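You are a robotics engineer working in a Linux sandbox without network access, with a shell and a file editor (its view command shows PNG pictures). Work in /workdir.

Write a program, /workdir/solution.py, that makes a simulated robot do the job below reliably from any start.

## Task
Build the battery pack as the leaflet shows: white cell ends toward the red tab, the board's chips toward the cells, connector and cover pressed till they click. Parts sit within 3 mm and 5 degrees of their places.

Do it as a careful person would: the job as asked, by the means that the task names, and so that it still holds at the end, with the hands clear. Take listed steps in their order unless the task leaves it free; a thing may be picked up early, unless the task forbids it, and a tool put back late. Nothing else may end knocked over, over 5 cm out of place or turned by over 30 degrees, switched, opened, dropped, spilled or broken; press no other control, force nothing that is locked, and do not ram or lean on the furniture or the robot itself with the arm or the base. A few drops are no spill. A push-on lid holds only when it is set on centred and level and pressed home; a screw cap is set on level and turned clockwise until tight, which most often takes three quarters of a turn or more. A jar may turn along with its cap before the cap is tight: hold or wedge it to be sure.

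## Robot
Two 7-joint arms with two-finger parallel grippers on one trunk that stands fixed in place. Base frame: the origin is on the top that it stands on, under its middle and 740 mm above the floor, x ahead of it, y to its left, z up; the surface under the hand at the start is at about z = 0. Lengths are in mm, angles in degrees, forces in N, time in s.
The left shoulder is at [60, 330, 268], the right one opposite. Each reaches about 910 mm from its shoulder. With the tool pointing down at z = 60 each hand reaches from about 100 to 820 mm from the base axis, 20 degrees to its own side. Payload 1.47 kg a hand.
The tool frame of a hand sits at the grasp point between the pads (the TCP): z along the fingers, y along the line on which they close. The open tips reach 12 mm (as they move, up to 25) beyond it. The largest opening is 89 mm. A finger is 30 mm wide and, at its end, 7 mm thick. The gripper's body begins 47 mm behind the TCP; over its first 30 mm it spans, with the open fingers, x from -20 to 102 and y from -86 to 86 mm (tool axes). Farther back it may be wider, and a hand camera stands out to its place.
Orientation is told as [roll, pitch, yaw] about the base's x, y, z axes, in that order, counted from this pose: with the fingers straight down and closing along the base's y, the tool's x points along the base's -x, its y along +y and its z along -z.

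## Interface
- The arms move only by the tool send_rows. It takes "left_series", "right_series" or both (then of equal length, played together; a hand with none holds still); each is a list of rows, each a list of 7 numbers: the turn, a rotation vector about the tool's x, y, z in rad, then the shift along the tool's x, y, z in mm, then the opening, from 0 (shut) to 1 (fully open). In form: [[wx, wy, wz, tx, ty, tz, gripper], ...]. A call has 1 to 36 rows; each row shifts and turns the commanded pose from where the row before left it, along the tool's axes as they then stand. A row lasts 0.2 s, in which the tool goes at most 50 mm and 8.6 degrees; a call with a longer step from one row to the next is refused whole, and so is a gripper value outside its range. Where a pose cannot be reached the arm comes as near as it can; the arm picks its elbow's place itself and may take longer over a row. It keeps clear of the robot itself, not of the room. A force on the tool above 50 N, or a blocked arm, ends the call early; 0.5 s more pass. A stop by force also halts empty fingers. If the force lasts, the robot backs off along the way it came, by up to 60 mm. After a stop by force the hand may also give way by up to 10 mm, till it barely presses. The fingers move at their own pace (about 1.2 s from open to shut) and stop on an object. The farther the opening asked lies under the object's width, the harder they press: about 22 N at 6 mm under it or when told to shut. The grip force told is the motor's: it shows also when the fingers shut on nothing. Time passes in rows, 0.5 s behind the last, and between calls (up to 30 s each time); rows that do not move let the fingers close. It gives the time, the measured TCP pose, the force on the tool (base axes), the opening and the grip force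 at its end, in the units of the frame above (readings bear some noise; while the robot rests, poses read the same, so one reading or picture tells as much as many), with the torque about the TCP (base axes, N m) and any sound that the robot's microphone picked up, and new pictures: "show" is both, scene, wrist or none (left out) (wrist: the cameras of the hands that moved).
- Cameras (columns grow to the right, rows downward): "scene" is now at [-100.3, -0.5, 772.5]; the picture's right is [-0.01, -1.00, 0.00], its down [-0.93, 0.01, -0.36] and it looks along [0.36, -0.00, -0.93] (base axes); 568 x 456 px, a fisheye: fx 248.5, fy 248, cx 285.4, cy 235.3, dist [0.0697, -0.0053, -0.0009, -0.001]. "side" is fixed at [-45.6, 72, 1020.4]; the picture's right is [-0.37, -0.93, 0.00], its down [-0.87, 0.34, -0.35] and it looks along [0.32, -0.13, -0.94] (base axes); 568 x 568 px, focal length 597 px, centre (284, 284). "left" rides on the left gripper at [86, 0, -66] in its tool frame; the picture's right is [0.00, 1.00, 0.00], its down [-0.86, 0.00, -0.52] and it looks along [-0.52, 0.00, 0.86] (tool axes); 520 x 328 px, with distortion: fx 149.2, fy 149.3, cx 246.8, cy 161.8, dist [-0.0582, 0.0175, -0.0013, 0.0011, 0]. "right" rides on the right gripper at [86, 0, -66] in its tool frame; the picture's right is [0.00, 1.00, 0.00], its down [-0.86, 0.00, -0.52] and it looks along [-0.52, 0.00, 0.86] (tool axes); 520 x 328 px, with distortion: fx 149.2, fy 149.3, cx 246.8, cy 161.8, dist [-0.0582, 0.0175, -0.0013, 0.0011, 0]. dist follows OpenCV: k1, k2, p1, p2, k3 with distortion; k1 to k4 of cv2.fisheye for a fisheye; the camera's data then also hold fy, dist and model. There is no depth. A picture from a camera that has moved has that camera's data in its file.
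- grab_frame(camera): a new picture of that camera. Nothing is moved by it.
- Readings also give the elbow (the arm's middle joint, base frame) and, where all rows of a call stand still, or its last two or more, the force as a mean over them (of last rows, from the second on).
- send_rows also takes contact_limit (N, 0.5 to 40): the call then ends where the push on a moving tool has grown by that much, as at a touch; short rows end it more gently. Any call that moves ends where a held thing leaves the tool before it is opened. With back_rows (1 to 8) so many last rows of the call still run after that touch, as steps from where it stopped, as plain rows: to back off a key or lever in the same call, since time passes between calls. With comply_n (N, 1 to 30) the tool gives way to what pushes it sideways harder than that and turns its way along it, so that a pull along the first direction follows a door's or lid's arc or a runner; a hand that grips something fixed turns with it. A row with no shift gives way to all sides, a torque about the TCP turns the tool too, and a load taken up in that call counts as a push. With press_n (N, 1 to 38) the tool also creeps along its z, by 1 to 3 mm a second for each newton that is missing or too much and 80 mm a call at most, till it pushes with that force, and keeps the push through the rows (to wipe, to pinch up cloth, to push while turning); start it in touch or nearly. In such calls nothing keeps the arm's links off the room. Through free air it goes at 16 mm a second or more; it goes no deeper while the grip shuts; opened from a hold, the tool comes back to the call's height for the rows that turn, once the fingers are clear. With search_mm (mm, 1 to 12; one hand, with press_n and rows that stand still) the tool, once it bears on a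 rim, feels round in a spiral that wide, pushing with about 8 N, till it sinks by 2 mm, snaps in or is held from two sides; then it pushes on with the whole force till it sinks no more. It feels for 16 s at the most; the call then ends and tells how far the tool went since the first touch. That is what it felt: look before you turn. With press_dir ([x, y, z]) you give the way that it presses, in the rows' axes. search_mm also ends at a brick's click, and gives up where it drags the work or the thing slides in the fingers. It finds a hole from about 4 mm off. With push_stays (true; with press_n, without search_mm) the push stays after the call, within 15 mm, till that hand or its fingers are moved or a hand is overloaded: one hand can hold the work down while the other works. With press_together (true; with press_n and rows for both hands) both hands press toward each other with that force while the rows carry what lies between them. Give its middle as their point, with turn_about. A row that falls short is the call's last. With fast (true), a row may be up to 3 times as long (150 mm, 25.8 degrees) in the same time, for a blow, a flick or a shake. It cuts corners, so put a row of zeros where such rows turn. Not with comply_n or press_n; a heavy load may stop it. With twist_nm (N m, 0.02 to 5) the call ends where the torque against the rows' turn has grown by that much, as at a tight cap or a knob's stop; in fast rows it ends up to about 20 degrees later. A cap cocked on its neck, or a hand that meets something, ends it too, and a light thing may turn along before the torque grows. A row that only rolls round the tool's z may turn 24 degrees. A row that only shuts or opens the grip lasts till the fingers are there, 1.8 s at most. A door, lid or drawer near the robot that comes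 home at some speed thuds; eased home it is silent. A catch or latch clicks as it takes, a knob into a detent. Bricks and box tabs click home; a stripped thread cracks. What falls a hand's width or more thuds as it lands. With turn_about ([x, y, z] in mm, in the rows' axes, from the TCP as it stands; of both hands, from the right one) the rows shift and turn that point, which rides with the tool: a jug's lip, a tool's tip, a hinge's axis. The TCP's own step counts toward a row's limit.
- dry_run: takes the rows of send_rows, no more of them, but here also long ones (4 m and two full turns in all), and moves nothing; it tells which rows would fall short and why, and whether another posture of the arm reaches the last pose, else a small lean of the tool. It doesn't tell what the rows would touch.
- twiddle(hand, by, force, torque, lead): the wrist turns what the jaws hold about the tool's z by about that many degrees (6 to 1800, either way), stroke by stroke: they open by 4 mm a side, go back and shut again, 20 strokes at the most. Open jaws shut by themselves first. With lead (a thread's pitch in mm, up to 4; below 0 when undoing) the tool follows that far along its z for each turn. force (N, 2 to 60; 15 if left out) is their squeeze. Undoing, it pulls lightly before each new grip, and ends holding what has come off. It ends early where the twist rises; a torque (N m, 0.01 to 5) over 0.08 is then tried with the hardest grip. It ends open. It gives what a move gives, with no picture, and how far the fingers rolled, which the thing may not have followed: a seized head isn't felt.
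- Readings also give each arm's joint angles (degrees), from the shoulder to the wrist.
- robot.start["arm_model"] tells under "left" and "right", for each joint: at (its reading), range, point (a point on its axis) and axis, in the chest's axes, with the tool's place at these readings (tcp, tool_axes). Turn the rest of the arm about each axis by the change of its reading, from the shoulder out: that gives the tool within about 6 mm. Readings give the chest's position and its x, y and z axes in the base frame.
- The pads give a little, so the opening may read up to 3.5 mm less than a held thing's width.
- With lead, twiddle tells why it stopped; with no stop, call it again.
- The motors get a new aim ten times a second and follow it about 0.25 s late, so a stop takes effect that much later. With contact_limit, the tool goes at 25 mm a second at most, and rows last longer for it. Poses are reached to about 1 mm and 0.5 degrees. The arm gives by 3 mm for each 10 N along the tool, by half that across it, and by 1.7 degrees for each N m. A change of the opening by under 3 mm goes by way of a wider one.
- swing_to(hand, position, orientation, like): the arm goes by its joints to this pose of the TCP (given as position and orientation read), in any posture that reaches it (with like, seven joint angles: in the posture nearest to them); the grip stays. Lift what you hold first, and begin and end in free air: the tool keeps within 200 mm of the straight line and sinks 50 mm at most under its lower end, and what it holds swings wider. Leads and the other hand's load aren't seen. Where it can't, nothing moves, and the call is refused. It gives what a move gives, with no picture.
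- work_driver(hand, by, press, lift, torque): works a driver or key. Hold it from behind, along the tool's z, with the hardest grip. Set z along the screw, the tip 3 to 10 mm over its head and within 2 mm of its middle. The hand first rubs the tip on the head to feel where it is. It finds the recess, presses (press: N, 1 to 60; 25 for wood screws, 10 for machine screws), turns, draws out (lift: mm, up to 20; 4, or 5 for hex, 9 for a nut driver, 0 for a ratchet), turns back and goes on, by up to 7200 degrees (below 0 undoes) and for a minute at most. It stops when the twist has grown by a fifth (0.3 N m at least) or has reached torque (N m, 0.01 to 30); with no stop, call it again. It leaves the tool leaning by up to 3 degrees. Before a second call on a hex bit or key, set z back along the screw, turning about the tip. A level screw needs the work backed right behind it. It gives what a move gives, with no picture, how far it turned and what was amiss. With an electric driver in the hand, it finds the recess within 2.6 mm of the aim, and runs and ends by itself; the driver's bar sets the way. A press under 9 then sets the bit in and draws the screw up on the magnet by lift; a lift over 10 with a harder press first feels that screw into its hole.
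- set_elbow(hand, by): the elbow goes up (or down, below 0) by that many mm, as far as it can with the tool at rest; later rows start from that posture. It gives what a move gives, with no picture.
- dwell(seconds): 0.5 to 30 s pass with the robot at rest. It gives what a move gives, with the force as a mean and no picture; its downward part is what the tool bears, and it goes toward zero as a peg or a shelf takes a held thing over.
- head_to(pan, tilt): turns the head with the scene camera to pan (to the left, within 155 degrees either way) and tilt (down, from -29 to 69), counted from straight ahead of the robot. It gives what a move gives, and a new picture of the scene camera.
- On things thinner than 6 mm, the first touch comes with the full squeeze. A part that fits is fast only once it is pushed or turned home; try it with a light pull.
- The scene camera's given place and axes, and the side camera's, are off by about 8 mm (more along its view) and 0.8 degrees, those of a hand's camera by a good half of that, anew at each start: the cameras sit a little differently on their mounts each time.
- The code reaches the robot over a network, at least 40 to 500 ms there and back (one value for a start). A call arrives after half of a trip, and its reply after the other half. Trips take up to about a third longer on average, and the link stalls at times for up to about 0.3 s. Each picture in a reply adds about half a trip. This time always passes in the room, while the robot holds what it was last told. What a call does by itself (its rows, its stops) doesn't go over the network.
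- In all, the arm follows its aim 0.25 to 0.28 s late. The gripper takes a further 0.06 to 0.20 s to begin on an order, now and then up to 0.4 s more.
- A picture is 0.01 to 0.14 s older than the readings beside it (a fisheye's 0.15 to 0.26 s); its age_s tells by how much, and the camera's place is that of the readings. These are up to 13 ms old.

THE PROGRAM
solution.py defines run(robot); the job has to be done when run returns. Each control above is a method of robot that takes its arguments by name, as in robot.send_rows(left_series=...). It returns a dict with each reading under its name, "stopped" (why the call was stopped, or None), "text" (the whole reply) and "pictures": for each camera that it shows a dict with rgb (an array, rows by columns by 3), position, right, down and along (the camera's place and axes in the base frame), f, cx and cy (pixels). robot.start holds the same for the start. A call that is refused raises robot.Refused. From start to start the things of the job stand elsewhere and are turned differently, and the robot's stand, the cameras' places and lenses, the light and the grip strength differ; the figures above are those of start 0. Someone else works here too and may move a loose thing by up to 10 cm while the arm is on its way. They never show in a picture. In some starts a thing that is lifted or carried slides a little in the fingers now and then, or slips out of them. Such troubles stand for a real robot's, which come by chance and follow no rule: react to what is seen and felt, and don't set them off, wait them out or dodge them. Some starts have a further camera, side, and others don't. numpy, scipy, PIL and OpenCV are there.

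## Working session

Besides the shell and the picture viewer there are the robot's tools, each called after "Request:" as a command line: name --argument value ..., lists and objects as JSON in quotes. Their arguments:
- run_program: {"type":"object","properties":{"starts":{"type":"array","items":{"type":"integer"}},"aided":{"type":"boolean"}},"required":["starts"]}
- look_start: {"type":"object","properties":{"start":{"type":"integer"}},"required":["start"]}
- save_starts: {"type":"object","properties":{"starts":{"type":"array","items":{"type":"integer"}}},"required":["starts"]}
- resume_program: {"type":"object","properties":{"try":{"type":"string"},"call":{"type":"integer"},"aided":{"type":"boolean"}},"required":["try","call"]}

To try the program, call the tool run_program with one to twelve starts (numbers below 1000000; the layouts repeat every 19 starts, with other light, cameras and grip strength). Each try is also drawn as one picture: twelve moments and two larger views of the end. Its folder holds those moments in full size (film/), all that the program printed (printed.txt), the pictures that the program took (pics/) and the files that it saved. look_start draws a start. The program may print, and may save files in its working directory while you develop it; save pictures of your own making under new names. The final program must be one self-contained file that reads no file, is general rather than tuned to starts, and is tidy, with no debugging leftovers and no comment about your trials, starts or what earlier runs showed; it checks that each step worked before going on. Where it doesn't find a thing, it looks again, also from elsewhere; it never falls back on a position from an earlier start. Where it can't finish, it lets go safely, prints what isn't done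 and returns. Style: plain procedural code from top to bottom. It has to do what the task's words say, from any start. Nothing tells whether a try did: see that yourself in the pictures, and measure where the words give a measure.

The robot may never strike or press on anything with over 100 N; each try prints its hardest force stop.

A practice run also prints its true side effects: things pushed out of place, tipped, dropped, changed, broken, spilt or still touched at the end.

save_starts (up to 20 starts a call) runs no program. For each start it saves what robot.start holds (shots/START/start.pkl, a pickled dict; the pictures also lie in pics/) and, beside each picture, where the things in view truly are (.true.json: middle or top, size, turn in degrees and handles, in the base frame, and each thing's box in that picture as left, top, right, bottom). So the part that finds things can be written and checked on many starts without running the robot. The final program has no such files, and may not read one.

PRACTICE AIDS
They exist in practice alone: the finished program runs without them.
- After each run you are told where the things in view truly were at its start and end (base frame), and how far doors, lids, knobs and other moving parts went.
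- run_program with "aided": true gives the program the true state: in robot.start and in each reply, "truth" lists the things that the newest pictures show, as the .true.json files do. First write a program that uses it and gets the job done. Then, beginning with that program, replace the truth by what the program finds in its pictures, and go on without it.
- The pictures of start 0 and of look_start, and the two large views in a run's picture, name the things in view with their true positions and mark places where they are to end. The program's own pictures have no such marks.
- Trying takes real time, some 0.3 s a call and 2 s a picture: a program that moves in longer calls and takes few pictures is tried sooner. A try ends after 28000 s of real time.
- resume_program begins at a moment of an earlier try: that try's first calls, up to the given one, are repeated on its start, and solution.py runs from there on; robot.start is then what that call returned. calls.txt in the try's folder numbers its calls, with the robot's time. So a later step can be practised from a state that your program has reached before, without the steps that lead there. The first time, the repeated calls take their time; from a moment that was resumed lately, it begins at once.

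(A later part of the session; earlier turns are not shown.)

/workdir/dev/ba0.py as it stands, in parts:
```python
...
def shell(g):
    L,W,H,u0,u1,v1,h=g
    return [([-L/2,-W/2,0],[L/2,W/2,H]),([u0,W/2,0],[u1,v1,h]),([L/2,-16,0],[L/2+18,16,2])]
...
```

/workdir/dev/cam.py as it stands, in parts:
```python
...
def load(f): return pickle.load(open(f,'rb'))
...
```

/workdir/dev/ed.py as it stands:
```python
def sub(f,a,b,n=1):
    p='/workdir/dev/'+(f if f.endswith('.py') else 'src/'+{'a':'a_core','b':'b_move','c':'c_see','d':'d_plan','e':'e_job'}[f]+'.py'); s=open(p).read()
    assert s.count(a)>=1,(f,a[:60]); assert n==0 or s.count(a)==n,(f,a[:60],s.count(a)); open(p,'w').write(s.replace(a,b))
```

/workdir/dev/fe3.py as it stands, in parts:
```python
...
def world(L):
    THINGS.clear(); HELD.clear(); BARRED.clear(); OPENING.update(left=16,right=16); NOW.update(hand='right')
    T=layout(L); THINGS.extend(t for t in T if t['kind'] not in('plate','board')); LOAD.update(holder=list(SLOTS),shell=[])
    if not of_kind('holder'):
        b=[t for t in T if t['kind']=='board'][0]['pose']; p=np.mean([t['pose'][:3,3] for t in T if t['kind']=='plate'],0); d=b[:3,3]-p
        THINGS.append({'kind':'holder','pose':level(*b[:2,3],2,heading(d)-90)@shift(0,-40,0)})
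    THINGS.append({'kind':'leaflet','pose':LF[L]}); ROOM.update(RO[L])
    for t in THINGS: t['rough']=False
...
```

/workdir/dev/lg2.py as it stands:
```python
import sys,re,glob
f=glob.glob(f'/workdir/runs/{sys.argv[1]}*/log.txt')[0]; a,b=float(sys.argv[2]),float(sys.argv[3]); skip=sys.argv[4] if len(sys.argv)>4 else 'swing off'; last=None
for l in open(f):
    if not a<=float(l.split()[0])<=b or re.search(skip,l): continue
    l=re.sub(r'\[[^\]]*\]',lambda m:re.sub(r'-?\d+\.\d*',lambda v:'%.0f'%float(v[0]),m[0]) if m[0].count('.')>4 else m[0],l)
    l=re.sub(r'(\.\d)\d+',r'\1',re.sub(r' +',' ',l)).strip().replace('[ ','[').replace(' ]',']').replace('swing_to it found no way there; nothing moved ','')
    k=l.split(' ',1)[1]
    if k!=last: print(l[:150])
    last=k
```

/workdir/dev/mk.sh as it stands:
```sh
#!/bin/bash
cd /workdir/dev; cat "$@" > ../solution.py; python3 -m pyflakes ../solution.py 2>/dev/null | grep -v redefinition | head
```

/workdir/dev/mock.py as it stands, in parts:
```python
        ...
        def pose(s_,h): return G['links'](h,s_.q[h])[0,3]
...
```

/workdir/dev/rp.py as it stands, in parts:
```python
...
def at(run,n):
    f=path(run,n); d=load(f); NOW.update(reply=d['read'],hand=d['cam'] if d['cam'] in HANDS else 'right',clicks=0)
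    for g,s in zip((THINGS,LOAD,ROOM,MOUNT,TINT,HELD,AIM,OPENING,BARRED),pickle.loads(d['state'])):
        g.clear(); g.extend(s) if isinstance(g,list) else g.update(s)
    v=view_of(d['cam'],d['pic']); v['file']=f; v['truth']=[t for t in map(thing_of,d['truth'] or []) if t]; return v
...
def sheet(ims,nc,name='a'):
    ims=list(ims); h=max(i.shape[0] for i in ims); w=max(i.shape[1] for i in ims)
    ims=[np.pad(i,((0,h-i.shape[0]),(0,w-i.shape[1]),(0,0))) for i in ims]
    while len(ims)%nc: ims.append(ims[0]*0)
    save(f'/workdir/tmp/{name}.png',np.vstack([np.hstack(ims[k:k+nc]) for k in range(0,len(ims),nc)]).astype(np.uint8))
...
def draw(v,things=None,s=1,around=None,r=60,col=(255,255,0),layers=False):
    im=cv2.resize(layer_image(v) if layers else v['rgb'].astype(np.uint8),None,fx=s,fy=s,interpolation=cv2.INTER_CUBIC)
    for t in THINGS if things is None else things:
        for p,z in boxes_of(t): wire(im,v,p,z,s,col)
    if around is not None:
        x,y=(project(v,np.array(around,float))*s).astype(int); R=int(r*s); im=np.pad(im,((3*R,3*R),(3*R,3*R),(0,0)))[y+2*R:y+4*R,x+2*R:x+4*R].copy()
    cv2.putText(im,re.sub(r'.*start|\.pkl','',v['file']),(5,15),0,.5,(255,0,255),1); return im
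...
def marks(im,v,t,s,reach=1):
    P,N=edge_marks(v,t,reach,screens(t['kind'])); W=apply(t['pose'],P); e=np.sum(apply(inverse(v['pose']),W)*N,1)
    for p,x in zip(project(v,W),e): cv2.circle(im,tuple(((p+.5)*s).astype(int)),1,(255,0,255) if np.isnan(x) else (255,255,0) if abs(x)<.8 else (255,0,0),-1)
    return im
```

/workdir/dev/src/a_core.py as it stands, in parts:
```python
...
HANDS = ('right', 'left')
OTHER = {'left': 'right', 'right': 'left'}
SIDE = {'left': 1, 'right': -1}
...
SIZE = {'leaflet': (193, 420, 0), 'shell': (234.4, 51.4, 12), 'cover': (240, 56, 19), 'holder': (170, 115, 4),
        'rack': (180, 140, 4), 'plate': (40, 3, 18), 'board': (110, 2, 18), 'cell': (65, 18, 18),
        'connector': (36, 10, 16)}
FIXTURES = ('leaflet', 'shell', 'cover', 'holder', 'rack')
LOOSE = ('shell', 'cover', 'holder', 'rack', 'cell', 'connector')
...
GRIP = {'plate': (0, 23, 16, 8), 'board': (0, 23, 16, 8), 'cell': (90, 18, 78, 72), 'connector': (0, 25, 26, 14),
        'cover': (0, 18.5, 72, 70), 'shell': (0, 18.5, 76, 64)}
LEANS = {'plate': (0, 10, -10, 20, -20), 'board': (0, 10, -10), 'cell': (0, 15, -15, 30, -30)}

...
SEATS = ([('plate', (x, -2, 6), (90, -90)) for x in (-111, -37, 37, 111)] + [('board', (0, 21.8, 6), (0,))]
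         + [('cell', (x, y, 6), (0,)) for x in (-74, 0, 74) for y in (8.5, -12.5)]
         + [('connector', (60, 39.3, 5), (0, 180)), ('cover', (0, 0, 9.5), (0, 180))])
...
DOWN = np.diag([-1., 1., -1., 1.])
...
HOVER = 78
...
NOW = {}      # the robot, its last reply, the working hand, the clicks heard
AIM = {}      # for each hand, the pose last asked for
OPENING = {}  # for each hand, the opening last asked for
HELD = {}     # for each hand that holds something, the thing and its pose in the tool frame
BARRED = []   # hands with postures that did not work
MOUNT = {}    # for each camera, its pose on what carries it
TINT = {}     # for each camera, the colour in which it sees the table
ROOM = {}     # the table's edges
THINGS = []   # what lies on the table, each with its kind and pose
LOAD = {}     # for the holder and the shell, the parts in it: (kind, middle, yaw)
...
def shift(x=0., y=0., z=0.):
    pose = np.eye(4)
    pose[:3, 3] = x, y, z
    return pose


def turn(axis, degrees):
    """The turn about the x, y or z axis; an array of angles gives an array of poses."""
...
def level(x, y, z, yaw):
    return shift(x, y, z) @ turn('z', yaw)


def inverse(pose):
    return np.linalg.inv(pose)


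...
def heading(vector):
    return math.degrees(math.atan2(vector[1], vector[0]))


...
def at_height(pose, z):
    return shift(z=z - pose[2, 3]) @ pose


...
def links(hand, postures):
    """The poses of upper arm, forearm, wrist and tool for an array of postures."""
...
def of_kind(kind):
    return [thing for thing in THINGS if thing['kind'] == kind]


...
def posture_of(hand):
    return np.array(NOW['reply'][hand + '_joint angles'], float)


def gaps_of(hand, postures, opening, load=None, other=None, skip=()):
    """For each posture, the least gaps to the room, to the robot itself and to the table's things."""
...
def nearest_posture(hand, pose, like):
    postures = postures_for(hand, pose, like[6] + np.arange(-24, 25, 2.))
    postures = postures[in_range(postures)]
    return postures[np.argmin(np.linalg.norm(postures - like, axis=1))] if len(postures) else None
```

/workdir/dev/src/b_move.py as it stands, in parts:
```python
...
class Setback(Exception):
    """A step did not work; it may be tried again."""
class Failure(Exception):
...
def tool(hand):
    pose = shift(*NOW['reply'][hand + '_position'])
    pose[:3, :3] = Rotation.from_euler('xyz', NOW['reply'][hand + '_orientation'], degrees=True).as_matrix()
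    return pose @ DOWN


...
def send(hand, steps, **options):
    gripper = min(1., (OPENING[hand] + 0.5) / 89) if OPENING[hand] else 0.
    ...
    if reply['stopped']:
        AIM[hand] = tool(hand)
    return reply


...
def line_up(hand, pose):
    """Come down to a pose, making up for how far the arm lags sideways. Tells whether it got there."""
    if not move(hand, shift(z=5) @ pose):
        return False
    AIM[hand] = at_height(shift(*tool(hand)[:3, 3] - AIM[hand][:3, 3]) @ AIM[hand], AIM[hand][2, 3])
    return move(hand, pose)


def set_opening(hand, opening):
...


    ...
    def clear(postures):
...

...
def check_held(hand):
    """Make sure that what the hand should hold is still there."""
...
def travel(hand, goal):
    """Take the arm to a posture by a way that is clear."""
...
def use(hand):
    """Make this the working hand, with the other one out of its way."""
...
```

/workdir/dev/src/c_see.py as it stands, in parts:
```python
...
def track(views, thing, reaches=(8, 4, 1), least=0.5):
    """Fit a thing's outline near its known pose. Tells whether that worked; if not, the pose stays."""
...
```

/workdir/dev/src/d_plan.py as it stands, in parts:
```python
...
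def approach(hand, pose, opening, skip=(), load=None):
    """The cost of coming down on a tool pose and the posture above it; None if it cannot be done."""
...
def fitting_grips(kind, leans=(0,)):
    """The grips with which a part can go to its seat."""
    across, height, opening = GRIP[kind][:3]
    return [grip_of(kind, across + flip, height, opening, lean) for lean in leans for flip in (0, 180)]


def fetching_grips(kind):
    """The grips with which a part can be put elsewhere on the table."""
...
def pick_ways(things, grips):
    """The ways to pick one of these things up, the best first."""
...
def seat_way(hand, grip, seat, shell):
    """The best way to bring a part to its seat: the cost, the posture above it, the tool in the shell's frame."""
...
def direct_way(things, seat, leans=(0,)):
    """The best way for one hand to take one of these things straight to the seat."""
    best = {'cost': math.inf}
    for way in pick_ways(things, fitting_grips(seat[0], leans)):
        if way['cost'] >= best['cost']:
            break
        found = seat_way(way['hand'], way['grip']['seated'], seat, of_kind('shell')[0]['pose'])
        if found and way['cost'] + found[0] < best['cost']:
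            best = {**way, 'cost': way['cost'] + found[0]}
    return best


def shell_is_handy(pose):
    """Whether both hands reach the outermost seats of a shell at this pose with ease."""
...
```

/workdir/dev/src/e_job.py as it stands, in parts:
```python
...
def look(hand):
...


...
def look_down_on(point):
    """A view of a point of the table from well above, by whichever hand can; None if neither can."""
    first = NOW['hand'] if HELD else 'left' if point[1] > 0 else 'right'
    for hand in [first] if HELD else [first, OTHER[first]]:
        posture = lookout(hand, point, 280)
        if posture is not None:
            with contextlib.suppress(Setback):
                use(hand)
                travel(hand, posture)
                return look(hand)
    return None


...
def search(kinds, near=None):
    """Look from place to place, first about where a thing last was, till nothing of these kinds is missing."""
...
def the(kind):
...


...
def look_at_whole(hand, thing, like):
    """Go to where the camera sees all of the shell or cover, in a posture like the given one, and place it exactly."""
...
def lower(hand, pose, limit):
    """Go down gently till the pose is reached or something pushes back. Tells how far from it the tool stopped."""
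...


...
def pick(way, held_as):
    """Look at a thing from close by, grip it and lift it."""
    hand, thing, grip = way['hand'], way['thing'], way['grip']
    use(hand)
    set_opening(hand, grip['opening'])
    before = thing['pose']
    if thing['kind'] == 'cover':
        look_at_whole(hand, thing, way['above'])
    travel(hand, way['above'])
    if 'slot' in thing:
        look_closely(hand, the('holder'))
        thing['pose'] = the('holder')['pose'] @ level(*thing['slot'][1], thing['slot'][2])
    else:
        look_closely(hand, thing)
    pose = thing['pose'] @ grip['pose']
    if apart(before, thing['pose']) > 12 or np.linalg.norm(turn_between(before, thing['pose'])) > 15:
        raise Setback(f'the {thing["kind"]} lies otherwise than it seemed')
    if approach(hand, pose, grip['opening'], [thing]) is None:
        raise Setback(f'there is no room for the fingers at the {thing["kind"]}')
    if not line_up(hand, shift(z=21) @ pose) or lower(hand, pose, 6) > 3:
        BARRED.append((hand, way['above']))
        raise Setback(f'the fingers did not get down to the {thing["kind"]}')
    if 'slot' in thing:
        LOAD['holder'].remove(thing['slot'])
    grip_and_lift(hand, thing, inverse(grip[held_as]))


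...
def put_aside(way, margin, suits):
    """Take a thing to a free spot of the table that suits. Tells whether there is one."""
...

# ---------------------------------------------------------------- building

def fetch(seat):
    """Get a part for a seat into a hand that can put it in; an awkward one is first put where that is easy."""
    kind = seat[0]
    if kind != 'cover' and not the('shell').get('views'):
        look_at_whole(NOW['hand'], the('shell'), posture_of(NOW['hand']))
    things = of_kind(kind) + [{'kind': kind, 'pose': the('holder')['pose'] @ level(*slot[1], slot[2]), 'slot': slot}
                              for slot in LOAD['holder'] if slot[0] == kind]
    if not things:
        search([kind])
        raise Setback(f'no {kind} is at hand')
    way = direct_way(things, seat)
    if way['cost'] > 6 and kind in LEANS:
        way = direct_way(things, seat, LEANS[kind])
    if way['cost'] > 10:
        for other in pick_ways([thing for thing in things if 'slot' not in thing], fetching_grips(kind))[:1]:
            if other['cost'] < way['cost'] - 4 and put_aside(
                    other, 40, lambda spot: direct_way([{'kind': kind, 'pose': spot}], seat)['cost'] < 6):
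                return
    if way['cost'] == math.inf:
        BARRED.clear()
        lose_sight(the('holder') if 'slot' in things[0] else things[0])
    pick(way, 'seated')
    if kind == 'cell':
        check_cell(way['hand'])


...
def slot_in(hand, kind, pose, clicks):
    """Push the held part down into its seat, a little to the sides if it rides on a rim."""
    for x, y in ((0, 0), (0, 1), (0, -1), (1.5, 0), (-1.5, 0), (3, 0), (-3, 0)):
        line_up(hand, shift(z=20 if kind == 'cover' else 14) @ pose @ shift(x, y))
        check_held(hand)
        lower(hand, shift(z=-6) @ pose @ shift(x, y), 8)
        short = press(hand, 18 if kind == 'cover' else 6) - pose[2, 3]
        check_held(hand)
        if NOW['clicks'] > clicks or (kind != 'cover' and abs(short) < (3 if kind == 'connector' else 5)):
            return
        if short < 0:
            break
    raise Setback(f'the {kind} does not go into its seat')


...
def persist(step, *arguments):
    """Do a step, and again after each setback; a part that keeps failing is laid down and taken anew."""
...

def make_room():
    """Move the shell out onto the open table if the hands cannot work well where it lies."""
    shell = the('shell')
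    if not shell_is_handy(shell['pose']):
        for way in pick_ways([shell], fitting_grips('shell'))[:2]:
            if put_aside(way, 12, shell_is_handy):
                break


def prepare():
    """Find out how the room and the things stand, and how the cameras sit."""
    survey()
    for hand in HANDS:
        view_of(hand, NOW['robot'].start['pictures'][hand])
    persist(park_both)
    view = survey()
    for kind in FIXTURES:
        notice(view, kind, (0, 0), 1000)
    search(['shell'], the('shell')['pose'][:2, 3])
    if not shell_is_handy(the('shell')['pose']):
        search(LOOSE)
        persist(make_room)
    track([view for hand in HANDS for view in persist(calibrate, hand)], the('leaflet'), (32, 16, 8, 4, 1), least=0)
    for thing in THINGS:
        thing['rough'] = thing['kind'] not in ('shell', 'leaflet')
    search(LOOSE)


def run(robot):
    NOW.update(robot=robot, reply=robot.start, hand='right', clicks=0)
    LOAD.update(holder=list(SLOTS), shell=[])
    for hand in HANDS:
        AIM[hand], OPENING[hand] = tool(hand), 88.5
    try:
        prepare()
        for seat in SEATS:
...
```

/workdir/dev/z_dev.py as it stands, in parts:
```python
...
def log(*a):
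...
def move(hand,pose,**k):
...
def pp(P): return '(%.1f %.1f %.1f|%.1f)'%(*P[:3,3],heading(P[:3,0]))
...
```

```bash
cd /workdir/dev; export OMP_NUM_THREADS=1; python3 lg2.py 019_start102 765 900 "swing off|fit.* (cell|cover|holder|rack)" | cut -c1-100 | head -50;  python3 lg2.py 019_start102 205 310 "swing off|lower|fit.* (cell|cover|rack|conn)" | cut -c1-100 | head -30
```

```text
768.1 fill DONE 11 cell
774.3 fit #87 shell (191.1 -59.7 6.0|-89.4) d (0.4 0.2 0.0|-0.1) [99] 24
774.3 pick connector left cost 1.3 grip 0.0 (120.1 78.1 8.0|156.3) [77 -26 0 170 0 37 -127]
781.1 fit #88 shell (192.9 -59.0 6.0|-89.3) d (-0.7 1.8 0.0|0.1) [100] 23
781.1 fit #88 connector (120.2 77.9 8.0|156.8) d (-0.1 0.1 0.0|0.4) [100] 12
785.8 lower z 33.2 of 33.0 False
795.5 fit #89 shell (191.1 -59.8 6.0|-89.4) d (0.8 -1.8 0.0|-0.1) [98 87] 45
801.2 lower z 40.4 of 30.0 True
803.0 press 6 N -> z 39.9 F [-0.6, 2.6, 5.3]
807.2 lower z 40.7 of 30.0 True
809.0 press 6 N -> z 40.5 F [-0.4, 0.2, 5.5]
813.0 lower z 41.2 of 30.0 True
814.8 press 6 N -> z 41.0 F [-0.8, 0.9, 5.5]
818.7 lower z 40.9 of 30.0 True
820.5 press 6 N -> z 40.9 F [-1.2, 0.3, 4.8]
824.5 lower z 40.9 of 30.0 True
826.4 press 6 N -> z 40.6 F [-0.5, 0.1, 5.9]
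830.4 lower z 40.9 of 30.0 True
832.2 press 6 N -> z 40.7 F [-1.4, 0.6, 5.5]
836.3 lower z 40.9 of 30.0 True
838.1 press 6 N -> z 40.7 F [-1.3, 1.2, 6.2]
838.1 SETBACK the connector does not go into its seat #89
844.9 fit #90 shell (191.4 -60.0 6.0|-89.4) d (0.1 0.2 0.0|-0.0) [98] 22
849.2 fit #91 shell (191.4 -60.6 6.0|-89.4) d (0.6 0.0 0.0|0.0) [97 92] 41
854.8 lower z 40.8 of 30.0 True
856.6 press 6 N -> z 40.5 F [-0.3, 0.5, 5.9]
860.8 lower z 40.8 of 30.0 True
862.6 press 6 N -> z 40.8 F [-0.2, 0.8, 5.0]
866.5 lower z 41.0 of 30.0 True
868.3 press 6 N -> z 40.6 F [-0.6, 0.6, 5.3]
872.3 lower z 41.0 of 30.0 True
874.1 press 6 N -> z 40.8 F [0.0, 0.4, 5.0]
878.1 lower z 40.2 of 30.0 True
879.9 press 6 N -> z 37.3 F [-2.1, 1.0, 5.2]
886.7 heard snap
886.7 lower z 43.5 of 38.4 True
888.5 press 6 N -> z 43.4 F [0.4, 2.3, 5.9]
890.1 press_home connector -0.0 True
891.3 fill DONE 12 connector
891.3 pick cover left cost 0.0 grip 0.0 (298.6 -99.0 9.5|85.6) [61 16 -0 123 0 41 -34]
897.6 fit #92 leaflet (374.4 -105.2 0.0|-1.1) d (-0.7 2.1 0.0|0.5) [78] 7
897.6 fit #92 shell (191.9 -60.5 6.0|-89.3) d (-0.1 0.6 0.0|0.1) [74] 13
206.4 fit #34 holder (252.6 -342.7 2.0|-75.4) d (-0.8 1.1 0.0|0.8) [100] 142
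218.8 fit #35 shell (190.1 -58.3 6.0|-89.5) d (-0.1 0.1 0.0|-0.0) [99 29] 93
222.4 fit #36 shell (190.0 -57.4 6.0|-89.3) d (1.0 1.9 0.0|-1.3) [94] 45
222.4 search {} sh(190,-57)
222.4 SETBACK the shell was not where it was last seen #36
230.0 fit #37 shell (189.8 -58.3 6.0|-89.4) d (1.0 -0.2 0.0|-0.1) [97] 41
236.0 fit #38 shell (189.9 -58.4 6.0|-89.4) d (0.0 0.1 0.0|-0.0) [97 42] 71
239.3 fit #39 shell (189.7 -57.7 6.0|-89.3) d (1.4 1.9 0.0|-1.3) [95] 51
239.3 search {} sh(190,-58)
239.3 SETBACK the shell was not where it was last seen #39
247.1 fit #40 shell (189.9 -58.6 6.0|-89.4) d (0.8 0.2 0.0|-0.1) [98] 44
250.1 fit #41 shell (190.1 -58.6 6.0|-89.5) d (0.0 0.1 0.0|-0.0) [98 67] 88
257.6 press 6 N -> z 37.8 F [-0.4, 0.6, 0.1]
265.9 press 5 N -> z 45.2 F [-0.8, 0.6, 5.5]
267.5 press_home plate -0.2 True
268.7 fill DONE 1 plate
272.1 fit #42 shell (190.2 -59.3 6.0|-89.4) d (0.7 0.1 0.0|0.0) [99] 35
272.1 pick plate left cost 6.5 grip 3.3 (223.4 -329.7 13.0|14.6) [66 53 11 64 2 64 87]
280.8 fit #43 holder (252.2 -342.2 2.0|-75.4) d (-0.6 -0.2 0.0|-0.0) [99] 152
296.9 fit #44 shell (190.2 -59.3 6.0|-89.4) d (0.0 0.1 0.0|0.0) [99 100] 69
304.3 press 6 N -> z 39.9 F [0.1, -0.1, 0.3]
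```

```bash
cd /workdir/dev; export OMP_NUM_THREADS=1; for f in /workdir/runs/01[679]*/log.txt; do echo -n "$(echo $f | sed 's/.*start//; s/.log.txt//'): "; grep "fit.* shell" $f | grep -E "\[( *[0-9]+){4,}" | sed 's/.*\[/[/; s/  */ /g' | tr '\n' ' '; echo; done | head -22; cat > w1.py <<'E'
from rp import *
ims=[]
for run,n in(('019_start102',35),('019_start102',33),('019_start102',89),('019_start102',88)):
    v=at(run,n); t=of_kind('shell')[0]; im=draw(v,[],2); marks(im,v,t,2); ims.append(im[60:520,150:890])
sheet(ims,2)
E
python3 w1.py
```

```text
59: [ 7 29 0 0 29 19 13 22] 3 [90 95 86 91 96 97 98 75] 435 [97 98 76 94 94 91 93 97] 423 [79 72] 95 [75 79] 59 [77 81] 57 [82 85] 53 [66 94] 55 [76 71] 49 [97 94] 41 [77 64] 40 [68 70] 42 [98 33] 27 [98 26] 28 [98 46] 26 [98 39] 23 [98 58] 25 [77 66] 49 [90 84] 40 [ 85 100] 3 
60: [87 97 98 95 96 78 94 89] 458 [96 94 88 96 81 95 97 97] 475 [89 93] 125 [86 88] 66 [96 99] 52 [97 91] 56 [85 88] 47 [87 88] 72 [88 90] 85 [98 93] 34 [97 88] 25 [82 78] 54 [98 83] 31 [96 99] 31 [ 95 100] 4 
61: [80 95 98 96 93 88 94 91] 348 [96 83 90 96 83 94 95 97] 345 [88 88] 121 [89 82] 69 [88 88] 60 [86 83] 52 [85 88] 42 [90 81] 60 [97 93] 45 [97 86] 34 [82 68] 37 [98 72] 31 [97 71] 24 [75 47] 25 [75 82] 43 [ 85 100] 10 
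63: [76 98 99 93 92 89 90 93] 477 [96 97 78 87 90 77 91 88] 451 [97 74] 108 [86 82] 71 [95 96] 53 [80 91] 58 [95 98] 50 [97 69] 39 [77 82] 53 [95 93] 34 [86 68] 42 [71 74] 44 [74 70] 44 [75 86] 48 [ 89 100] 4 
67: [93 83 95 92 89 93 93 95] 475 [95 84 96 97 96 98 91 91] 446 [98 90] 112 [86 72] 58 [86 79] 56 [86 52] 45 [85 89] 40 [97 91] 40 [97 91] 39 [84 82] 49 [83 63] 37 [79 77] 47 [79 40] 48 [80 39] 41 [79 41] 35 [78 40] 37 [96 96] 26 [73 92] 28 [ 91 100] 6 
70: [92 86 96 92 90 86 86 87] 454 [92 90 87 85 91 94] 337 [95 94] 108 [95 96] 61 [94 98] 51 [86 92] 69 [81 91] 54 [80 83] 48 [82 81] 44 [91 80] 44 [67 84] 51 [84 80] 50 [78 80] 44 [82 81] 43 [83 81] 52 [83 79] 44 
103: [84 98 99 94 95 88 89 90] 470 [99 97 96 94 98 91 90 94] 480 [88 96] 117 [99 85] 67 [ 87 100] 53 [96 84] 62 [ 86 100] 53 [98 87] 49 [95 96] 45 [95 77] 38 [73 90] 47 [81 78] 46 [80 99] 28 [96 85] 46 [ 98 100] 4 
76: 
77: [91 94 90 89 96 97 98 97] 476 [99 99 99 95 98 91 94 98] 503 [87 85] 103 [95 84] 68 [86 94] 52 [98 99] 71 [97 98] 67 [91 88] 68 [84 89] 62 [83 88] 58 [79 84] 42 [97 69] 57 [74 90] 49 [100 100] 5 
81: [99 99 99 98 96 89 94 89] 492 [98 97 99 94 98 86 98 93] 479 [87 81] 122 [86 99] 62 [99 99] 59 [99 98] 63 [98 90] 48 [99 83] 46 [98 85] 81 [85 72] 44 [75 89] 40 [80 93] 37 [98 67] 53 
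83: [98 94 97 95 92 73 90 83] 365 [97 92 98 88 91 83 89 94] 375 [96 98] 72 [97 98] 56 
87: 
88: [97 99 90 96 96 99 95 99] 479 [97 89 91 96 95 96 92 89] 479 [99 96] 128 [98 92] 69 [98 94] 59 
89: [94 94 98 96 95 91 85 93] 475 [93 92 93 92 85 93 97] 409 [86 97] 109 [97 97] 50 [97 83] 58 [82 89] 58 [95 90] 69 [83 85] 59 [78 88] 48 [84 89] 56 [94 86] 90 [91 83] 96 [91 84] 84 [ 80 100] 8 
90: [90 97 99 97 96 97 97 92] 399 [99 98 97 94 94 97 95 91] 451 [99 85] 120 [85 85] 62 [86 96] 51 [98 86] 49 [98 81] 63 [90 80] 48 [98 90] 29 [83 26] 22 [85 76] 41 [64 85] 28 [ 98 100] 3 
91: [98 98 99 98 96 90 93 94] 474 [96 94 94 95 89 82 88 90] 427 [83 86] 116 [85 89] 129 [87 94] 111 [87 86] 69 [86 93] 100 [95 96] 99 [82 82] 101 [85 94] 92 [79 80] 77 [80 95] 74 [ 84 100] 38 
93: [99 97 99 97 96 82 96 91] 447 [99 94 87 95 99 78 89 96] 482 [98 82] 106 [86 79] 59 [87 99] 51 [87 86] 59 [87 84] 46 [85 89] 42 [98 63] 45 [86 76] 48 [84 56] 43 [84 98] 24 [98 81] 45 [82 89] 24 [ 98 100] 23 
94: [88 95 75 90 95 97 92 97] 450 [ 99 99 100 95 98 86 96 98] 476 [97 89] 127 [88 79] 72 [86 65] 67 [86 62] 47 [87 97] 53 [89 77] 59 [86 86] 50 [84 54] 40 [81 84] 44 [82 41] 47 [85 33] 43 [80 37] 47 [77 99] 29 [97 99] 30 [96 68] 41 [ 98 100] 4 
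102: [88 87 80 88 97 99 96 98] 287 [99 98 99 92 96 86 94 93] 283 [99 29] 93 [97 42] 71 [98 67] 88 [ 99 100] 69 [99 80] 63 [99 54] 60 [81 81] 47 [98 71] 39 [99 88] 40 [99 76] 33 [ 79 100] 28 [97 54] 24 [99 79] 51 [98 87] 45 [97 92] 41 [ 98 100] 3 
106: [99 98 98 97 97 90 96 94] 445 [98 97 99 95 98 96 93 97] 502 [88 97] 116 [97 87] 61 [ 87 100] 52 [98 95] 58 [ 98 100] 57 [99 95] 48 [98 88] 49 [84 84] 41 [85 99] 28 [98 86] 53 [80 99] 27 [96 97] 43 [ 98 100] 4 
108: [50 49 50 44 41 41 47 47] 3 [90 89 97 97 98 90 97] 366 [97 89 98 99] 241 [78 91] 100 [98 75] 62 [95 87] 52 [85 80] 37 [85 84] 39 [85 85] 40 
96: [92 91 84 94 97 98 98 97] 442 [98 99 98 95 96 91 90 98] 480 [83 81] 100 [98 90] 66 [97 81] 55 [98 64] 49 [ 98 100] 55 [97 84] 40 [96 97] 42 [98 84] 46 [83 87] 40 [79 89] 41 [80 74] 27 [96 86] 48 [ 98 100] 5 
```

View /workdir/tmp/a.png

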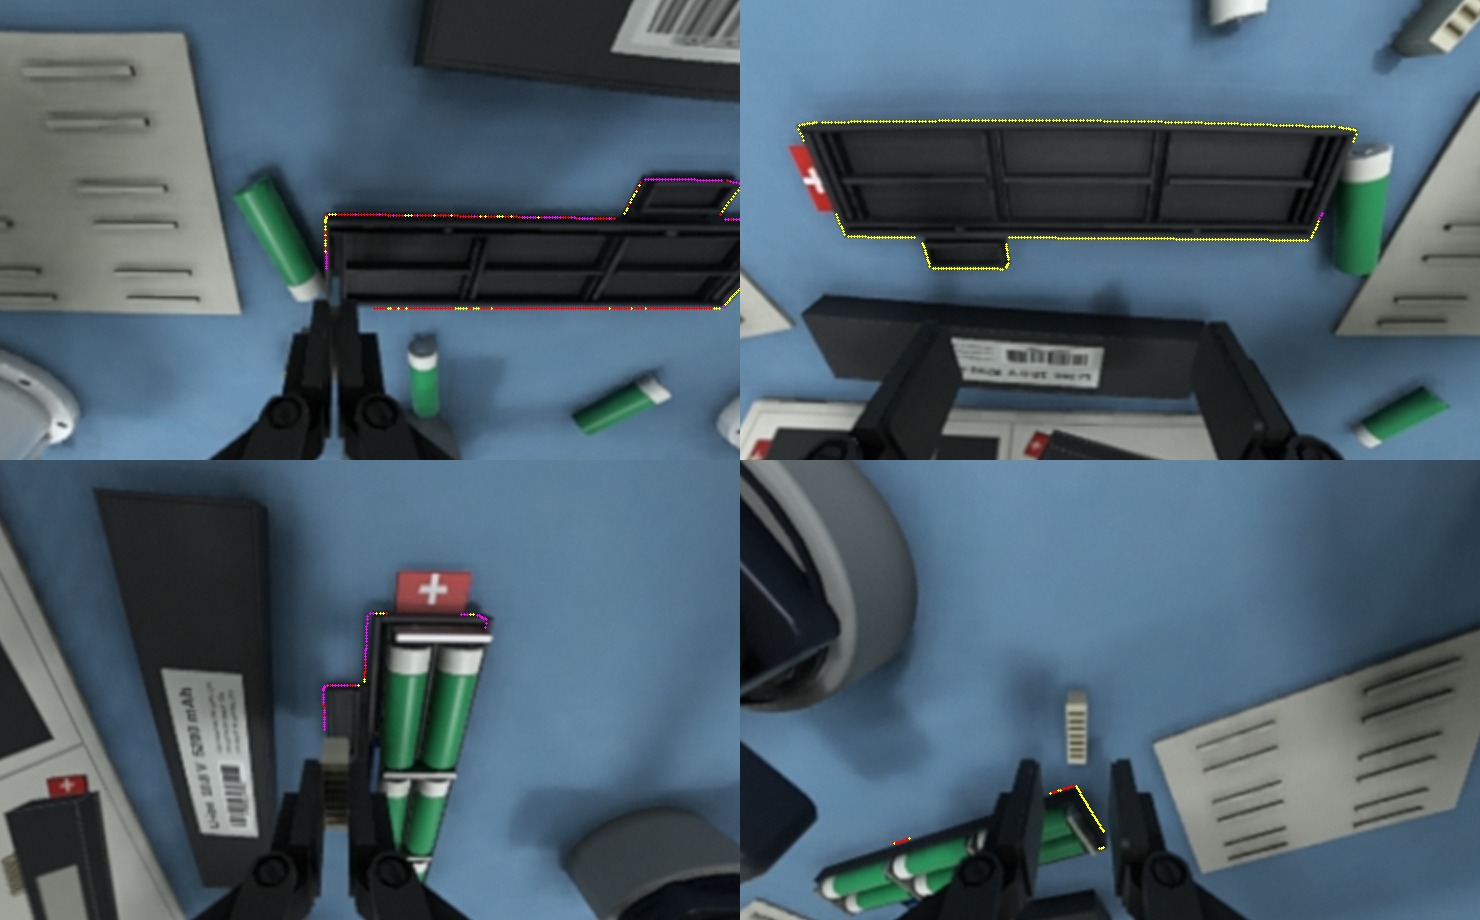

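```bash
cd /workdir/dev; grep -l search_mm *.py | head; grep -h search_mm *.py | head -5 | cut -c1-200; grep -c . /workdir/runs/019_start102/calls.txt; awk '$2>794 && $2<804' /workdir/runs/019_start102/calls.txt;  awk '$2>249 && $2<258' /workdir/runs/019_start102/calls.txt; for f in /workdir/runs/01[679]*/log.txt; do awk '/ press [0-9]+ N/{n++} /press_home/{printf "%s%d ", substr($3,1,2), n; n=0}' $f; echo; done | head -24 | tr '\n' '|'
```

```text
ex4.py
        r=still(h,2,press_n=n,search_mm=search); print('  search',brief(r,h),extra(r)); S[h][:2]=pose(h)
512
415 794.4 s swing_to
416 795.5 s send_rows
417 796.9 s send_rows
418 798.1 s send_rows
419 799.1 s send_rows
420 801.2 s send_rows
421 803.0 s send_rows
94 249.1 s swing_to
95 250.1 s send_rows
96 251.7 s send_rows
97 252.9 s send_rows
98 253.9 s send_rows
99 255.8 s send_rows
100 257.6 s send_rows
pl2 pl2 pl2 pl2 bo2 co3 co2 |pl2 pl2 pl2 pl2 bo2 co4 co2 |pl2 pl2 pl4 pl2 bo2 co2 co2 |pl2 pl2 pl2 pl2 bo3 co2 co2 |pl2 pl2 pl2 pl2 bo2 co2 co2 |pl4 pl2 pl2 pl2 bo2 |pl2 pl3 pl2 pl6 bo5 co8 co2 ||pl2 pl2 pl2 bo2 co2 co2 |pl2 pl2 pl2 pl2 bo2 |pl5 pl5 ||pl2 pl2 pl6 |pl2 pl2 pl2 pl4 bo2 co6 co2 |pl2 pl2 pl2 bo2 co6 co2 |pl2 pl3 pl4 bo3 co2 co2 |pl2 pl2 pl10 pl4 bo2 co2 |pl2 pl2 pl3 pl2 bo2 co2 co3 |pl2 pl2 pl2 pl6 bo2 co13 co3 |pl2 pl2 pl2 pl2 bo2 co2 co6 |pl2 pl2 pl2 |pl2 pl2 pl5 pl2 bo2 co2 co2 |
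```

```bash
cd /workdir/dev; export OMP_NUM_THREADS=1; python3 - <<'E'
from ed import sub
sub('c',"def track(views, thing, reaches=(8, 4, 1), least=0.5):","def track(views, thing, reaches=(8, 4, 1), least=0.5, firmness=3):")
sub('c',"or hold < 3:","or hold < firmness:")
sub('e',"""        found = track([*thing.get('views', ()), view], thing)
""","""        found = track([*thing.get('views', ()), view], thing)
        found = track([view], thing, firmness=15) or found
""")
E
cat > mkres.py <<'E'
"""mkres.py run n -> z_res.py restoring the state at picture n; prints the call number"""
import sys,glob,base64,pickle; from cam import load
d=load(glob.glob(f'/workdir/runs/{sys.argv[1]}/{int(sys.argv[2]):03d}_*.pkl')[0]); t=d['read']['t']
open('z_res.py','w').write('''
import base64
def restore(robot):
    NOW.update(robot=robot, reply=robot.start, hand=%r, clicks=0)
    for g,s in zip((THINGS,LOAD,ROOM,MOUNT,TINT,HELD,AIM,OPENING,BARRED),pickle.loads(base64.b64decode(%r))):
        g.clear(); g.extend(s) if isinstance(g,list) else g.update(s)
'''%(d['cam'],base64.b64encode(d['state'])))
print([l.split()[0] for l in open(f'/workdir/runs/{sys.argv[1]}/calls.txt') if abs(float(l.split()[1])-t)<.11],t)
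E
python3 mkres.py 019_start102 41
cat > ex11.py <<'E'

def run(robot):
    restore(robot); h=next(iter(HELD)); seat=SEATS[0]; shell=the('shell'); held=HELD[h][1]
    for x,y in ((0,0),(2.5,0),(-2.5,0),(0,2),(0,-2),(2.5,2),(-2.5,-2),(3.5,-2.5),(-3.5,2.5)):
        b=shell['pose']; track([look(h)],shell); log('shell moved',pp(inverse(b)@shell['pose']))
        way=seat_way(h,inverse(held),seat,shell['pose']); pose=shell['pose']@way[2]
        line_up(h,shift(z=14)@pose@shift(x,y)); lower(h,shift(z=-6)@pose@shift(x,y),4); t=NOW['reply']['t']
        r=send(h,np.zeros((2,6)),press_n=8,search_mm=5)
        log('OFF',x,y,'->',(inverse(pose)@tool(h))[:3,3],'%.1fs'%(r['t']-t),r['stopped'],r['text'].split('\n')[-1][:200])
        AIM[h]=tool(h); move(h,shift(z=14)@AIM[h],step=4); move(h,at_height(pose,HOVER))
E
./mk.sh src/*.py z_dev.py z_res.py ex11.py
```

```text
['95'] 250.1
```

Request:
resume_program --try "019_start102" --call 95

```text
start 102: the program ran to its end; ended at 435 s after 59 calls; force stops 0; side effects: bp plate0 is still touched; picture: runs/020_start102/film.png
truly, at the start (base frame, mm): battery shell middle [201.0, -67.0, 6.0], turned -90.0 degrees; battery cell middle [98.0, -7.0, 9.0], turned 11.0 degrees; battery cell middle [63.0, -165.0, 9.0], turned -35.0 degrees; battery cell middle [315.0, 364.0, 9.0], turned 153.0 degrees; battery cell middle [202.0, 81.0, 9.0], turned -157.0 degrees; battery cell middle [377.0, 201.0, 9.0], turned -28.0 degrees; battery cell middle [7.0, 99.0, 9.0], turned -129.0 degrees; contact plate middle [213.0, -291.0, 13.0], turned -76.0 degrees; contact plate middle [223.0, -330.0, 13.0], turned -76.0 degrees; contact plate middle [233.0, -369.0, 13.0], turned -76.0 degrees; contact plate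 middle [242.0, -407.0, 13.0], turned -76.0 degrees; protection board middle [291.0, -333.0, 13.0], turned -76.0 degrees; connector block middle [120.0, 78.0, 8.0], turned 156.0 degrees; battery cover middle [298.0, -99.0, 10.0], turned -94.0 degrees; leaflet middle [468.0, -111.0, 133.0], turned -92.0 degrees; slotted plate holder middle [252.0, -343.0, 5.0], turned -76.0 degrees
truly, at the end (base frame, mm): battery shell middle [203.0, -56.0, 6.0], turned -90.0 degrees; battery cell middle [98.0, -7.0, 9.0], turned 11.0 degrees; battery cell middle [63.0, -165.0, 9.0], turned -35.0 degrees; battery cell middle [315.0, 364.0, 9.0], turned 153.0 degrees; battery cell middle [202.0, 94.0, 9.0], turned -164.0 degrees; battery cell middle [377.0, 201.0, 9.0], turned -28.0 degrees; battery cell middle [7.0, 99.0, 9.0], turned -129.0 degrees; contact plate middle [189.0, 64.0, 57.0], turned -90.0 degrees; contact plate middle [223.0, -329.0, 13.0], turned -76.0 degrees; contact plate middle [232.0, -368.0, 13.0], turned -76.0 degrees; contact plate middle [242.0, -406.0, 13.0], turned -76.0 degrees; protection board middle [291.0, -333.0, 13.0], turned -76.0 degrees; connector block middle [120.0, 78.0, 8.0], turned 156.0 degrees; battery cover middle [298.0, -99.0, 10.0], turned -94.0 degrees; ribbed cell holder middle [220.0, 202.0, 4.0], turned -90.0 degrees; leaflet middle [468.0, -111.0, 133.0], turned -92.0 degrees
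```

```bash
cd /workdir/dev; grep "OFF\|moved" /workdir/runs/020_start102/log.txt | cut -c8-230
```

```text
shell moved (-0.6 0.8 0.0|-0.2)
OFF 0 0 -> [-0.   6.1 -1.2] 17.7s None head pan, tilt: [-0.1, 68.8]
shell moved (-10.1 2.7 0.0|0.3)
OFF 2.5 0 -> [ 3.4  6.9 -8.6] 17.4s None head pan, tilt: [-0.1, 68.8]
shell moved (0.0 0.0 0.0|0.0)
OFF -2.5 0 -> [  3.    6.7 -13. ] 12.8s None head pan, tilt: [-0.1, 68.8]
shell moved (0.0 0.0 0.0|0.0)
OFF 0 2 -> [ -0.4   7.1 -19.7] 12.8s None head pan, tilt: [-0.1, 68.8]
shell moved (0.0 0.0 0.0|0.0)
OFF 0 -2 -> [ -3.2   7.  -25.8] 12.8s None head pan, tilt: [-0.1, 68.8]
shell moved (0.0 0.0 0.0|0.0)
OFF 2.5 2 -> [ -5.1   7.1 -32.2] 12.8s None head pan, tilt: [-0.1, 68.8]
shell moved (0.9 0.1 0.0|0.1)
OFF -2.5 -2 -> [ 0.3  0.1 -1.6] 4.8s stopped in row 2 (left hand): it sank and bears again, or is held from two sides; the commanded pose is now the measured one stopped in row 2 (left hand): it sank and bears again, or is 
shell moved (-0.2 -0.0 0.0|-0.1)
OFF 3.5 -2.5 -> [-0.2 -1.4 -1.5] 8.9s stopped in row 2 (left hand): it sank and bears again, or is held from two sides; the commanded pose is now the measured one stopped in row 2 (left hand): it sank and bears again, or is
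shell moved (-1.6 -0.8 0.0|-0.1)
OFF -3.5 2.5 -> [ 1.1  0.8 -1.6] 8.6s stopped in row 2 (left hand): it sank and bears again, or is held from two sides; the commanded pose is now the measured one stopped in row 2 (left hand): it sank and bears again, or is
```

```bash
cd /workdir/dev; export OMP_NUM_THREADS=1; python3 - <<'E'
from ed import sub
sub('a',"""        'connector': (36, 10, 16)}
""","""        'connector': (36, 10, 16),
        'flat plate': (40, 18, 3), 'flat board': (110, 18, 2), 'flat connector': (36, 16, 10)}
""")
sub('a',"""'shell': (0, 18.5, 76, 64)}
""","""'shell': (0, 18.5, 76, 64),
        'flat plate': (90, 22.5, 50, 50), 'flat board': (0, 24, 30, 30), 'flat connector': (90, 21, 48, 48)}
GRIP_OFFSET = {'flat plate': -4, 'flat board': -38, 'flat connector': -11}
NUDGES = ((0, 0), (0, 1), (0, -1), (1.3, 0), (-1.3, 0), (2.6, 0), (-2.6, 0), (1.5, 1), (-1.5, -1), (1.5, -1), (-1.5, 1),
          (0, 2), (0, -2), (4, 0), (-4, 0))
""")
sub('d',"height, opening, lean) for lean in leans for flip in (0, 180)]","height, opening, lean, GRIP_OFFSET.get(kind, 0))\n            for lean in leans for flip in (0, 180)]")
sub('d',"best = {**way, 'cost': way['cost'] + found[0]}","best = {**way, 'cost': way['cost'] + found[0], 'seat cost': found[0]}")
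sub('d',"best = {'cost': math.inf}","best = {'cost': math.inf, 'seat cost': math.inf}")
sub('e',"""    for x, y in ((0, 0), (0, 1), (0, -1), (1.5, 0), (-1.5, 0), (3, 0), (-3, 0)):
        line_up(hand, shift(z=20 if kind == 'cover' else 14) @ pose @ shift(x, y))
""","""    for x, y in NUDGES:
        line_up(hand, shift(z=20 if kind == 'cover' else 14) @ pose @ shift(x, y))
""")
sub('b','''    """Come down to a pose, making up for how far the arm lags sideways. Tells whether it got there."""
    if not move(hand, shift(z=5) @ pose):
        return False
    AIM[hand] = at_height(shift(*tool(hand)[:3, 3] - AIM[hand][:3, 3]) @ AIM[hand], AIM[hand][2, 3])
    return move(hand, pose)
''','''    """Come down to a pose, making up for how far the arm lags sideways."""
    arrived = move(hand, shift(z=5) @ pose)
    if arrived:
        AIM[hand] = at_height(shift(*tool(hand)[:3, 3] - AIM[hand][:3, 3]) @ AIM[hand], AIM[hand][2, 3])
        arrived = move(hand, pose)
    check_held(hand)
    if not arrived:
        BARRED.append((hand, posture_of(hand)))
        raise Setback(f'the {hand} hand does not get down')
''')
sub('e',"""@ pose @ shift(x, y))
        check_held(hand)
        lower(""","""@ pose @ shift(x, y))
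        lower(""")
sub('e',"""    if not line_up(hand, shift(z=21) @ pose) or lower(hand, pose, 6) > 3:
""","""    line_up(hand, shift(z=21) @ pose)
    if lower(hand, pose, 6) > 3:
""")
s=open('src/e_job.py').read()
a=s.index("def make_room():"); b=s.index("def prepare():")
s=s[:a]+s[b:]
s=s.replace('''# ---------------------------------------------------------------- building
''','''def make_room():
    """Move the shell out onto the open table if the hands cannot work well where it lies. Tells whether it moved."""
    if shell_is_handy(the('shell')['pose']):
        return False
    search(LOOSE)
    return any(put_aside(way, 12, shell_is_handy) for way in pick_ways([the('shell')], fetching_grips('shell'))[:3])


def hand_over(giver, upright):
    """Pass a part that was picked up lying flat to the other hand, which takes it by its top edge."""
    taker, (thing, held) = OTHER[giver], HELD[giver]
    kind = thing['kind'].split()[1]
    postures, grip = meeting(giver, held @ upright, kind)
    set_opening(taker, GRIP[kind][2])
    for hand, posture in zip((giver, taker), postures):
        travel(hand, posture)
    pose = tool(giver) @ held @ upright @ grip
    for back in (30, 20):
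        AIM[taker] = tool(taker)
        move(taker, pose @ shift(z=-back))
    AIM[taker] = tool(taker)
    if lower(taker, pose, 5) < 3:
        set_opening(taker, 0)
        del HELD[giver]
        HELD[taker] = {'kind': kind}, inverse(grip)
        NOW['hand'] = taker
        set_opening(giver, GRIP[thing['kind']][3])
    free = OTHER[NOW['hand']]
    move(free, AIM[free] @ shift(z=-60), step=8)
    use(NOW['hand'])
    check_held(NOW['hand'])


# ---------------------------------------------------------------- building
''')
s=s.replace("""    if not shell_is_handy(the('shell')['pose']):
        search(LOOSE)
        persist(make_room)
""","")
s=s.replace("""    use(hand)
    shell, postures = the('shell'), []
""","""    make_room()
    use(hand)
    shell, postures = the('shell'), []
""")
s=s.replace("""                return
    if way['cost'] == math.inf:
""","""                return
    if way['seat cost'] > 6 and make_room():
        return
    if way['cost'] == math.inf:
""")
s=s.replace("""    if kind != 'cover' and not the('shell').get('views'):
        look_at_whole(NOW['hand'], the('shell'), posture_of(NOW['hand']))
""","""    if kind != 'cover' and not the('shell').get('views'):
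        look_at_whole(NOW['hand'], the('shell'), posture_of(NOW['hand']))
    if not LOAD['shell'] and make_room():
        return
""")
open('src/e_job.py','w').write(s)
open('src/d_plan.py','a').write('''

def meeting(giver, held, kind):
    """Where the hands can meet to pass a part on: the giver's posture, the taker's just short of it, and its grip."""
    taker, ways = OTHER[giver], []
    for x, yaw, lean, grip in itertools.product((260, 320, 380), (0, 25, -25), (35, 50), fitting_grips(kind)):
        axes = np.array([(0, 0, 0), (0, 1, 0), (0, 0, 1)]) @ turn('x', SIDE[giver] * lean)[:3, :3]
        axes[1:] = (0, -SIDE[giver] * math.cos(math.radians(lean)), math.sin(math.radians(lean))), 0 * axes[2]
        ways.append(axes)
    return ways
''')
s=open('src/d_plan.py').read()
s=s[:s.index("def meeting(")]+'''def meeting(giver, held, kind):
    """Where the hands can meet to pass a part on: the giver's posture, the taker's just short of it, and its grip."""
    taker, ways = OTHER[giver], []
    roll = heading(held[:3, 2]) - 90 * SIDE[taker]
    for x, yaw, lean, grip in itertools.product((260, 320, 380), (0, 25, -25), (35, 50), fitting_grips(kind)):
        giving = level(x, 0, 190, yaw) @ turn('x', SIDE[taker] * lean) @ DOWN @ turn('z', -roll)
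        taking = giving @ held @ grip['pose'] @ shift(z=-70)
        found = approach(giver, giving, OPENING[giver]), approach(taker, taking, grip['opening'])
        if all(found) and np.linalg.norm(taking[:3, 0] - giving[:3, 0]) > 1:
            gap = gaps_of(taker, found[1][1], grip['opening'], other=found[0][1])[0, 1]
            ways.append((found[0][0] + found[1][0] + max(50 - gap, 0), [found[0][1], found[1][1]], grip['pose']))
    if not ways:
        raise Setback('the hands find no place to meet')
    return min(ways, key=lambda way: way[0])[1:]
'''
open('src/d_plan.py','w').write(s)
E
cat > h1.py <<'E'
from fe3 import *
for L in (7,2):
  world(L)
  for kind in ('plate','board'):
    for giver in HANDS:
      for s in (90,-90):
        g=fitting_grips('flat '+kind)[0]; held=inverse(g['pose'])@turn('x',s); OPENING[giver]=0
        if kind=='plate' and held[0,2]>0: continue
        t=time.time(); q,gr=meeting(giver,held,kind); A=links(giver,q[0])[0,3]; B=A@held@gr; qb=nearest_posture(OTHER[giver],B,q[1]); OPENING[giver]=SIZE['flat '+kind][kind=='board']
        print(L,kind,giver,s,q[0].astype(int),q[1].astype(int),A[:3,3].round(),A[:3,2].round(1),B[:3,2].round(1),gaps_of(OTHER[giver],qb,16,other=q[0]).astype(int),'%.1fs'%(time.time()-t))
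E
python3 h1.py | sed 's/  */ /g'
```

```text
7 plate right -90 [ 52 -19 -7 151 47 29 96] [ 15 -34 0 161 67 58 -25] [320. -0. 190.] [ 0. 0.6 -0.8] [-0. -0.8 -0.6] [[ 53 29 160]] 1.0s
7 plate left -90 [ 52 -19 -7 151 47 29 96] [ 15 -34 0 161 67 58 -25] [320. -0. 190.] [ 0. -0.6 -0.8] [ 0. 0.8 -0.6] [[ 46 29 160]] 1.1s
7 board right 90 [ 50 -22 3 158 40 11 42] [ 15 -14 -4 144 53 77 140] [320. -0. 190.] [ 0.2 0.5 -0.8] [-0.3 -0.7 -0.6] [[103 16 157]] 0.9s
7 board right -90 [ 97 -32 -55 154 -2 20 -137] [ 81 -56 -65 160 3 26 16] [320. -0. 190.] [-0. 0.6 -0.8] [ 0. -0.8 -0.6] [[ 17 16 157]] 0.9s
7 board left 90 [ 85 -34 -36 163 6 18 -136] [ 11 -39 5 165 70 60 -24] [260. 0. 190.] [-0. -0.6 -0.8] [-0. 0.8 -0.6] [[ 64 16 157]] 1.0s
7 board left -90 [ 50 -22 3 158 40 11 42] [ 15 -14 -4 144 53 77 140] [320. 0. 190.] [ 0.2 -0.5 -0.8] [-0.3 0.7 -0.6] [[ 91 16 157]] 1.0s
2 plate right -90 [ 52 -19 -7 151 47 29 96] [ 15 -34 0 161 67 58 -25] [320. -0. 190.] [ 0. 0.6 -0.8] [-0. -0.8 -0.6] [[178 29 160]] 1.1s
2 plate left -90 [ 52 -19 -7 151 47 29 96] [ 15 -34 0 161 67 58 -25] [320. -0. 190.] [ 0. -0.6 -0.8] [ 0. 0.8 -0.6] [[182 29 160]] 1.1s
2 board right 90 [121 -47 -88 135 3 39 3] [ 60 -46 -19 167 1 19 -114] [380. 0. 190.] [-0.3 0.7 -0.6] [ 0.3 -0.6 -0.8] [[229 16 163]] 1.0s
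2 board right -90 [ 97 -32 -55 154 -2 20 -137] [ 81 -56 -65 160 3 26 16] [320. -0. 190.] [-0. 0.6 -0.8] [ 0. -0.8 -0.6] [[142 16 157]] 1.1s
2 board left 90 [ 97 -32 -55 154 -2 20 -137] [ 81 -56 -65 160 3 26 16] [320. 0. 190.] [-0. -0.6 -0.8] [ 0. 0.8 -0.6] [[ 63 16 157]] 1.1s
2 board left -90 [121 -47 -88 135 3 39 3] [ 60 -46 -19 167 1 19 -114] [380. -0. 190.] [-0.3 -0.7 -0.6] [ 0.3 0.6 -0.8] [[161 16 163]] 1.1s
```

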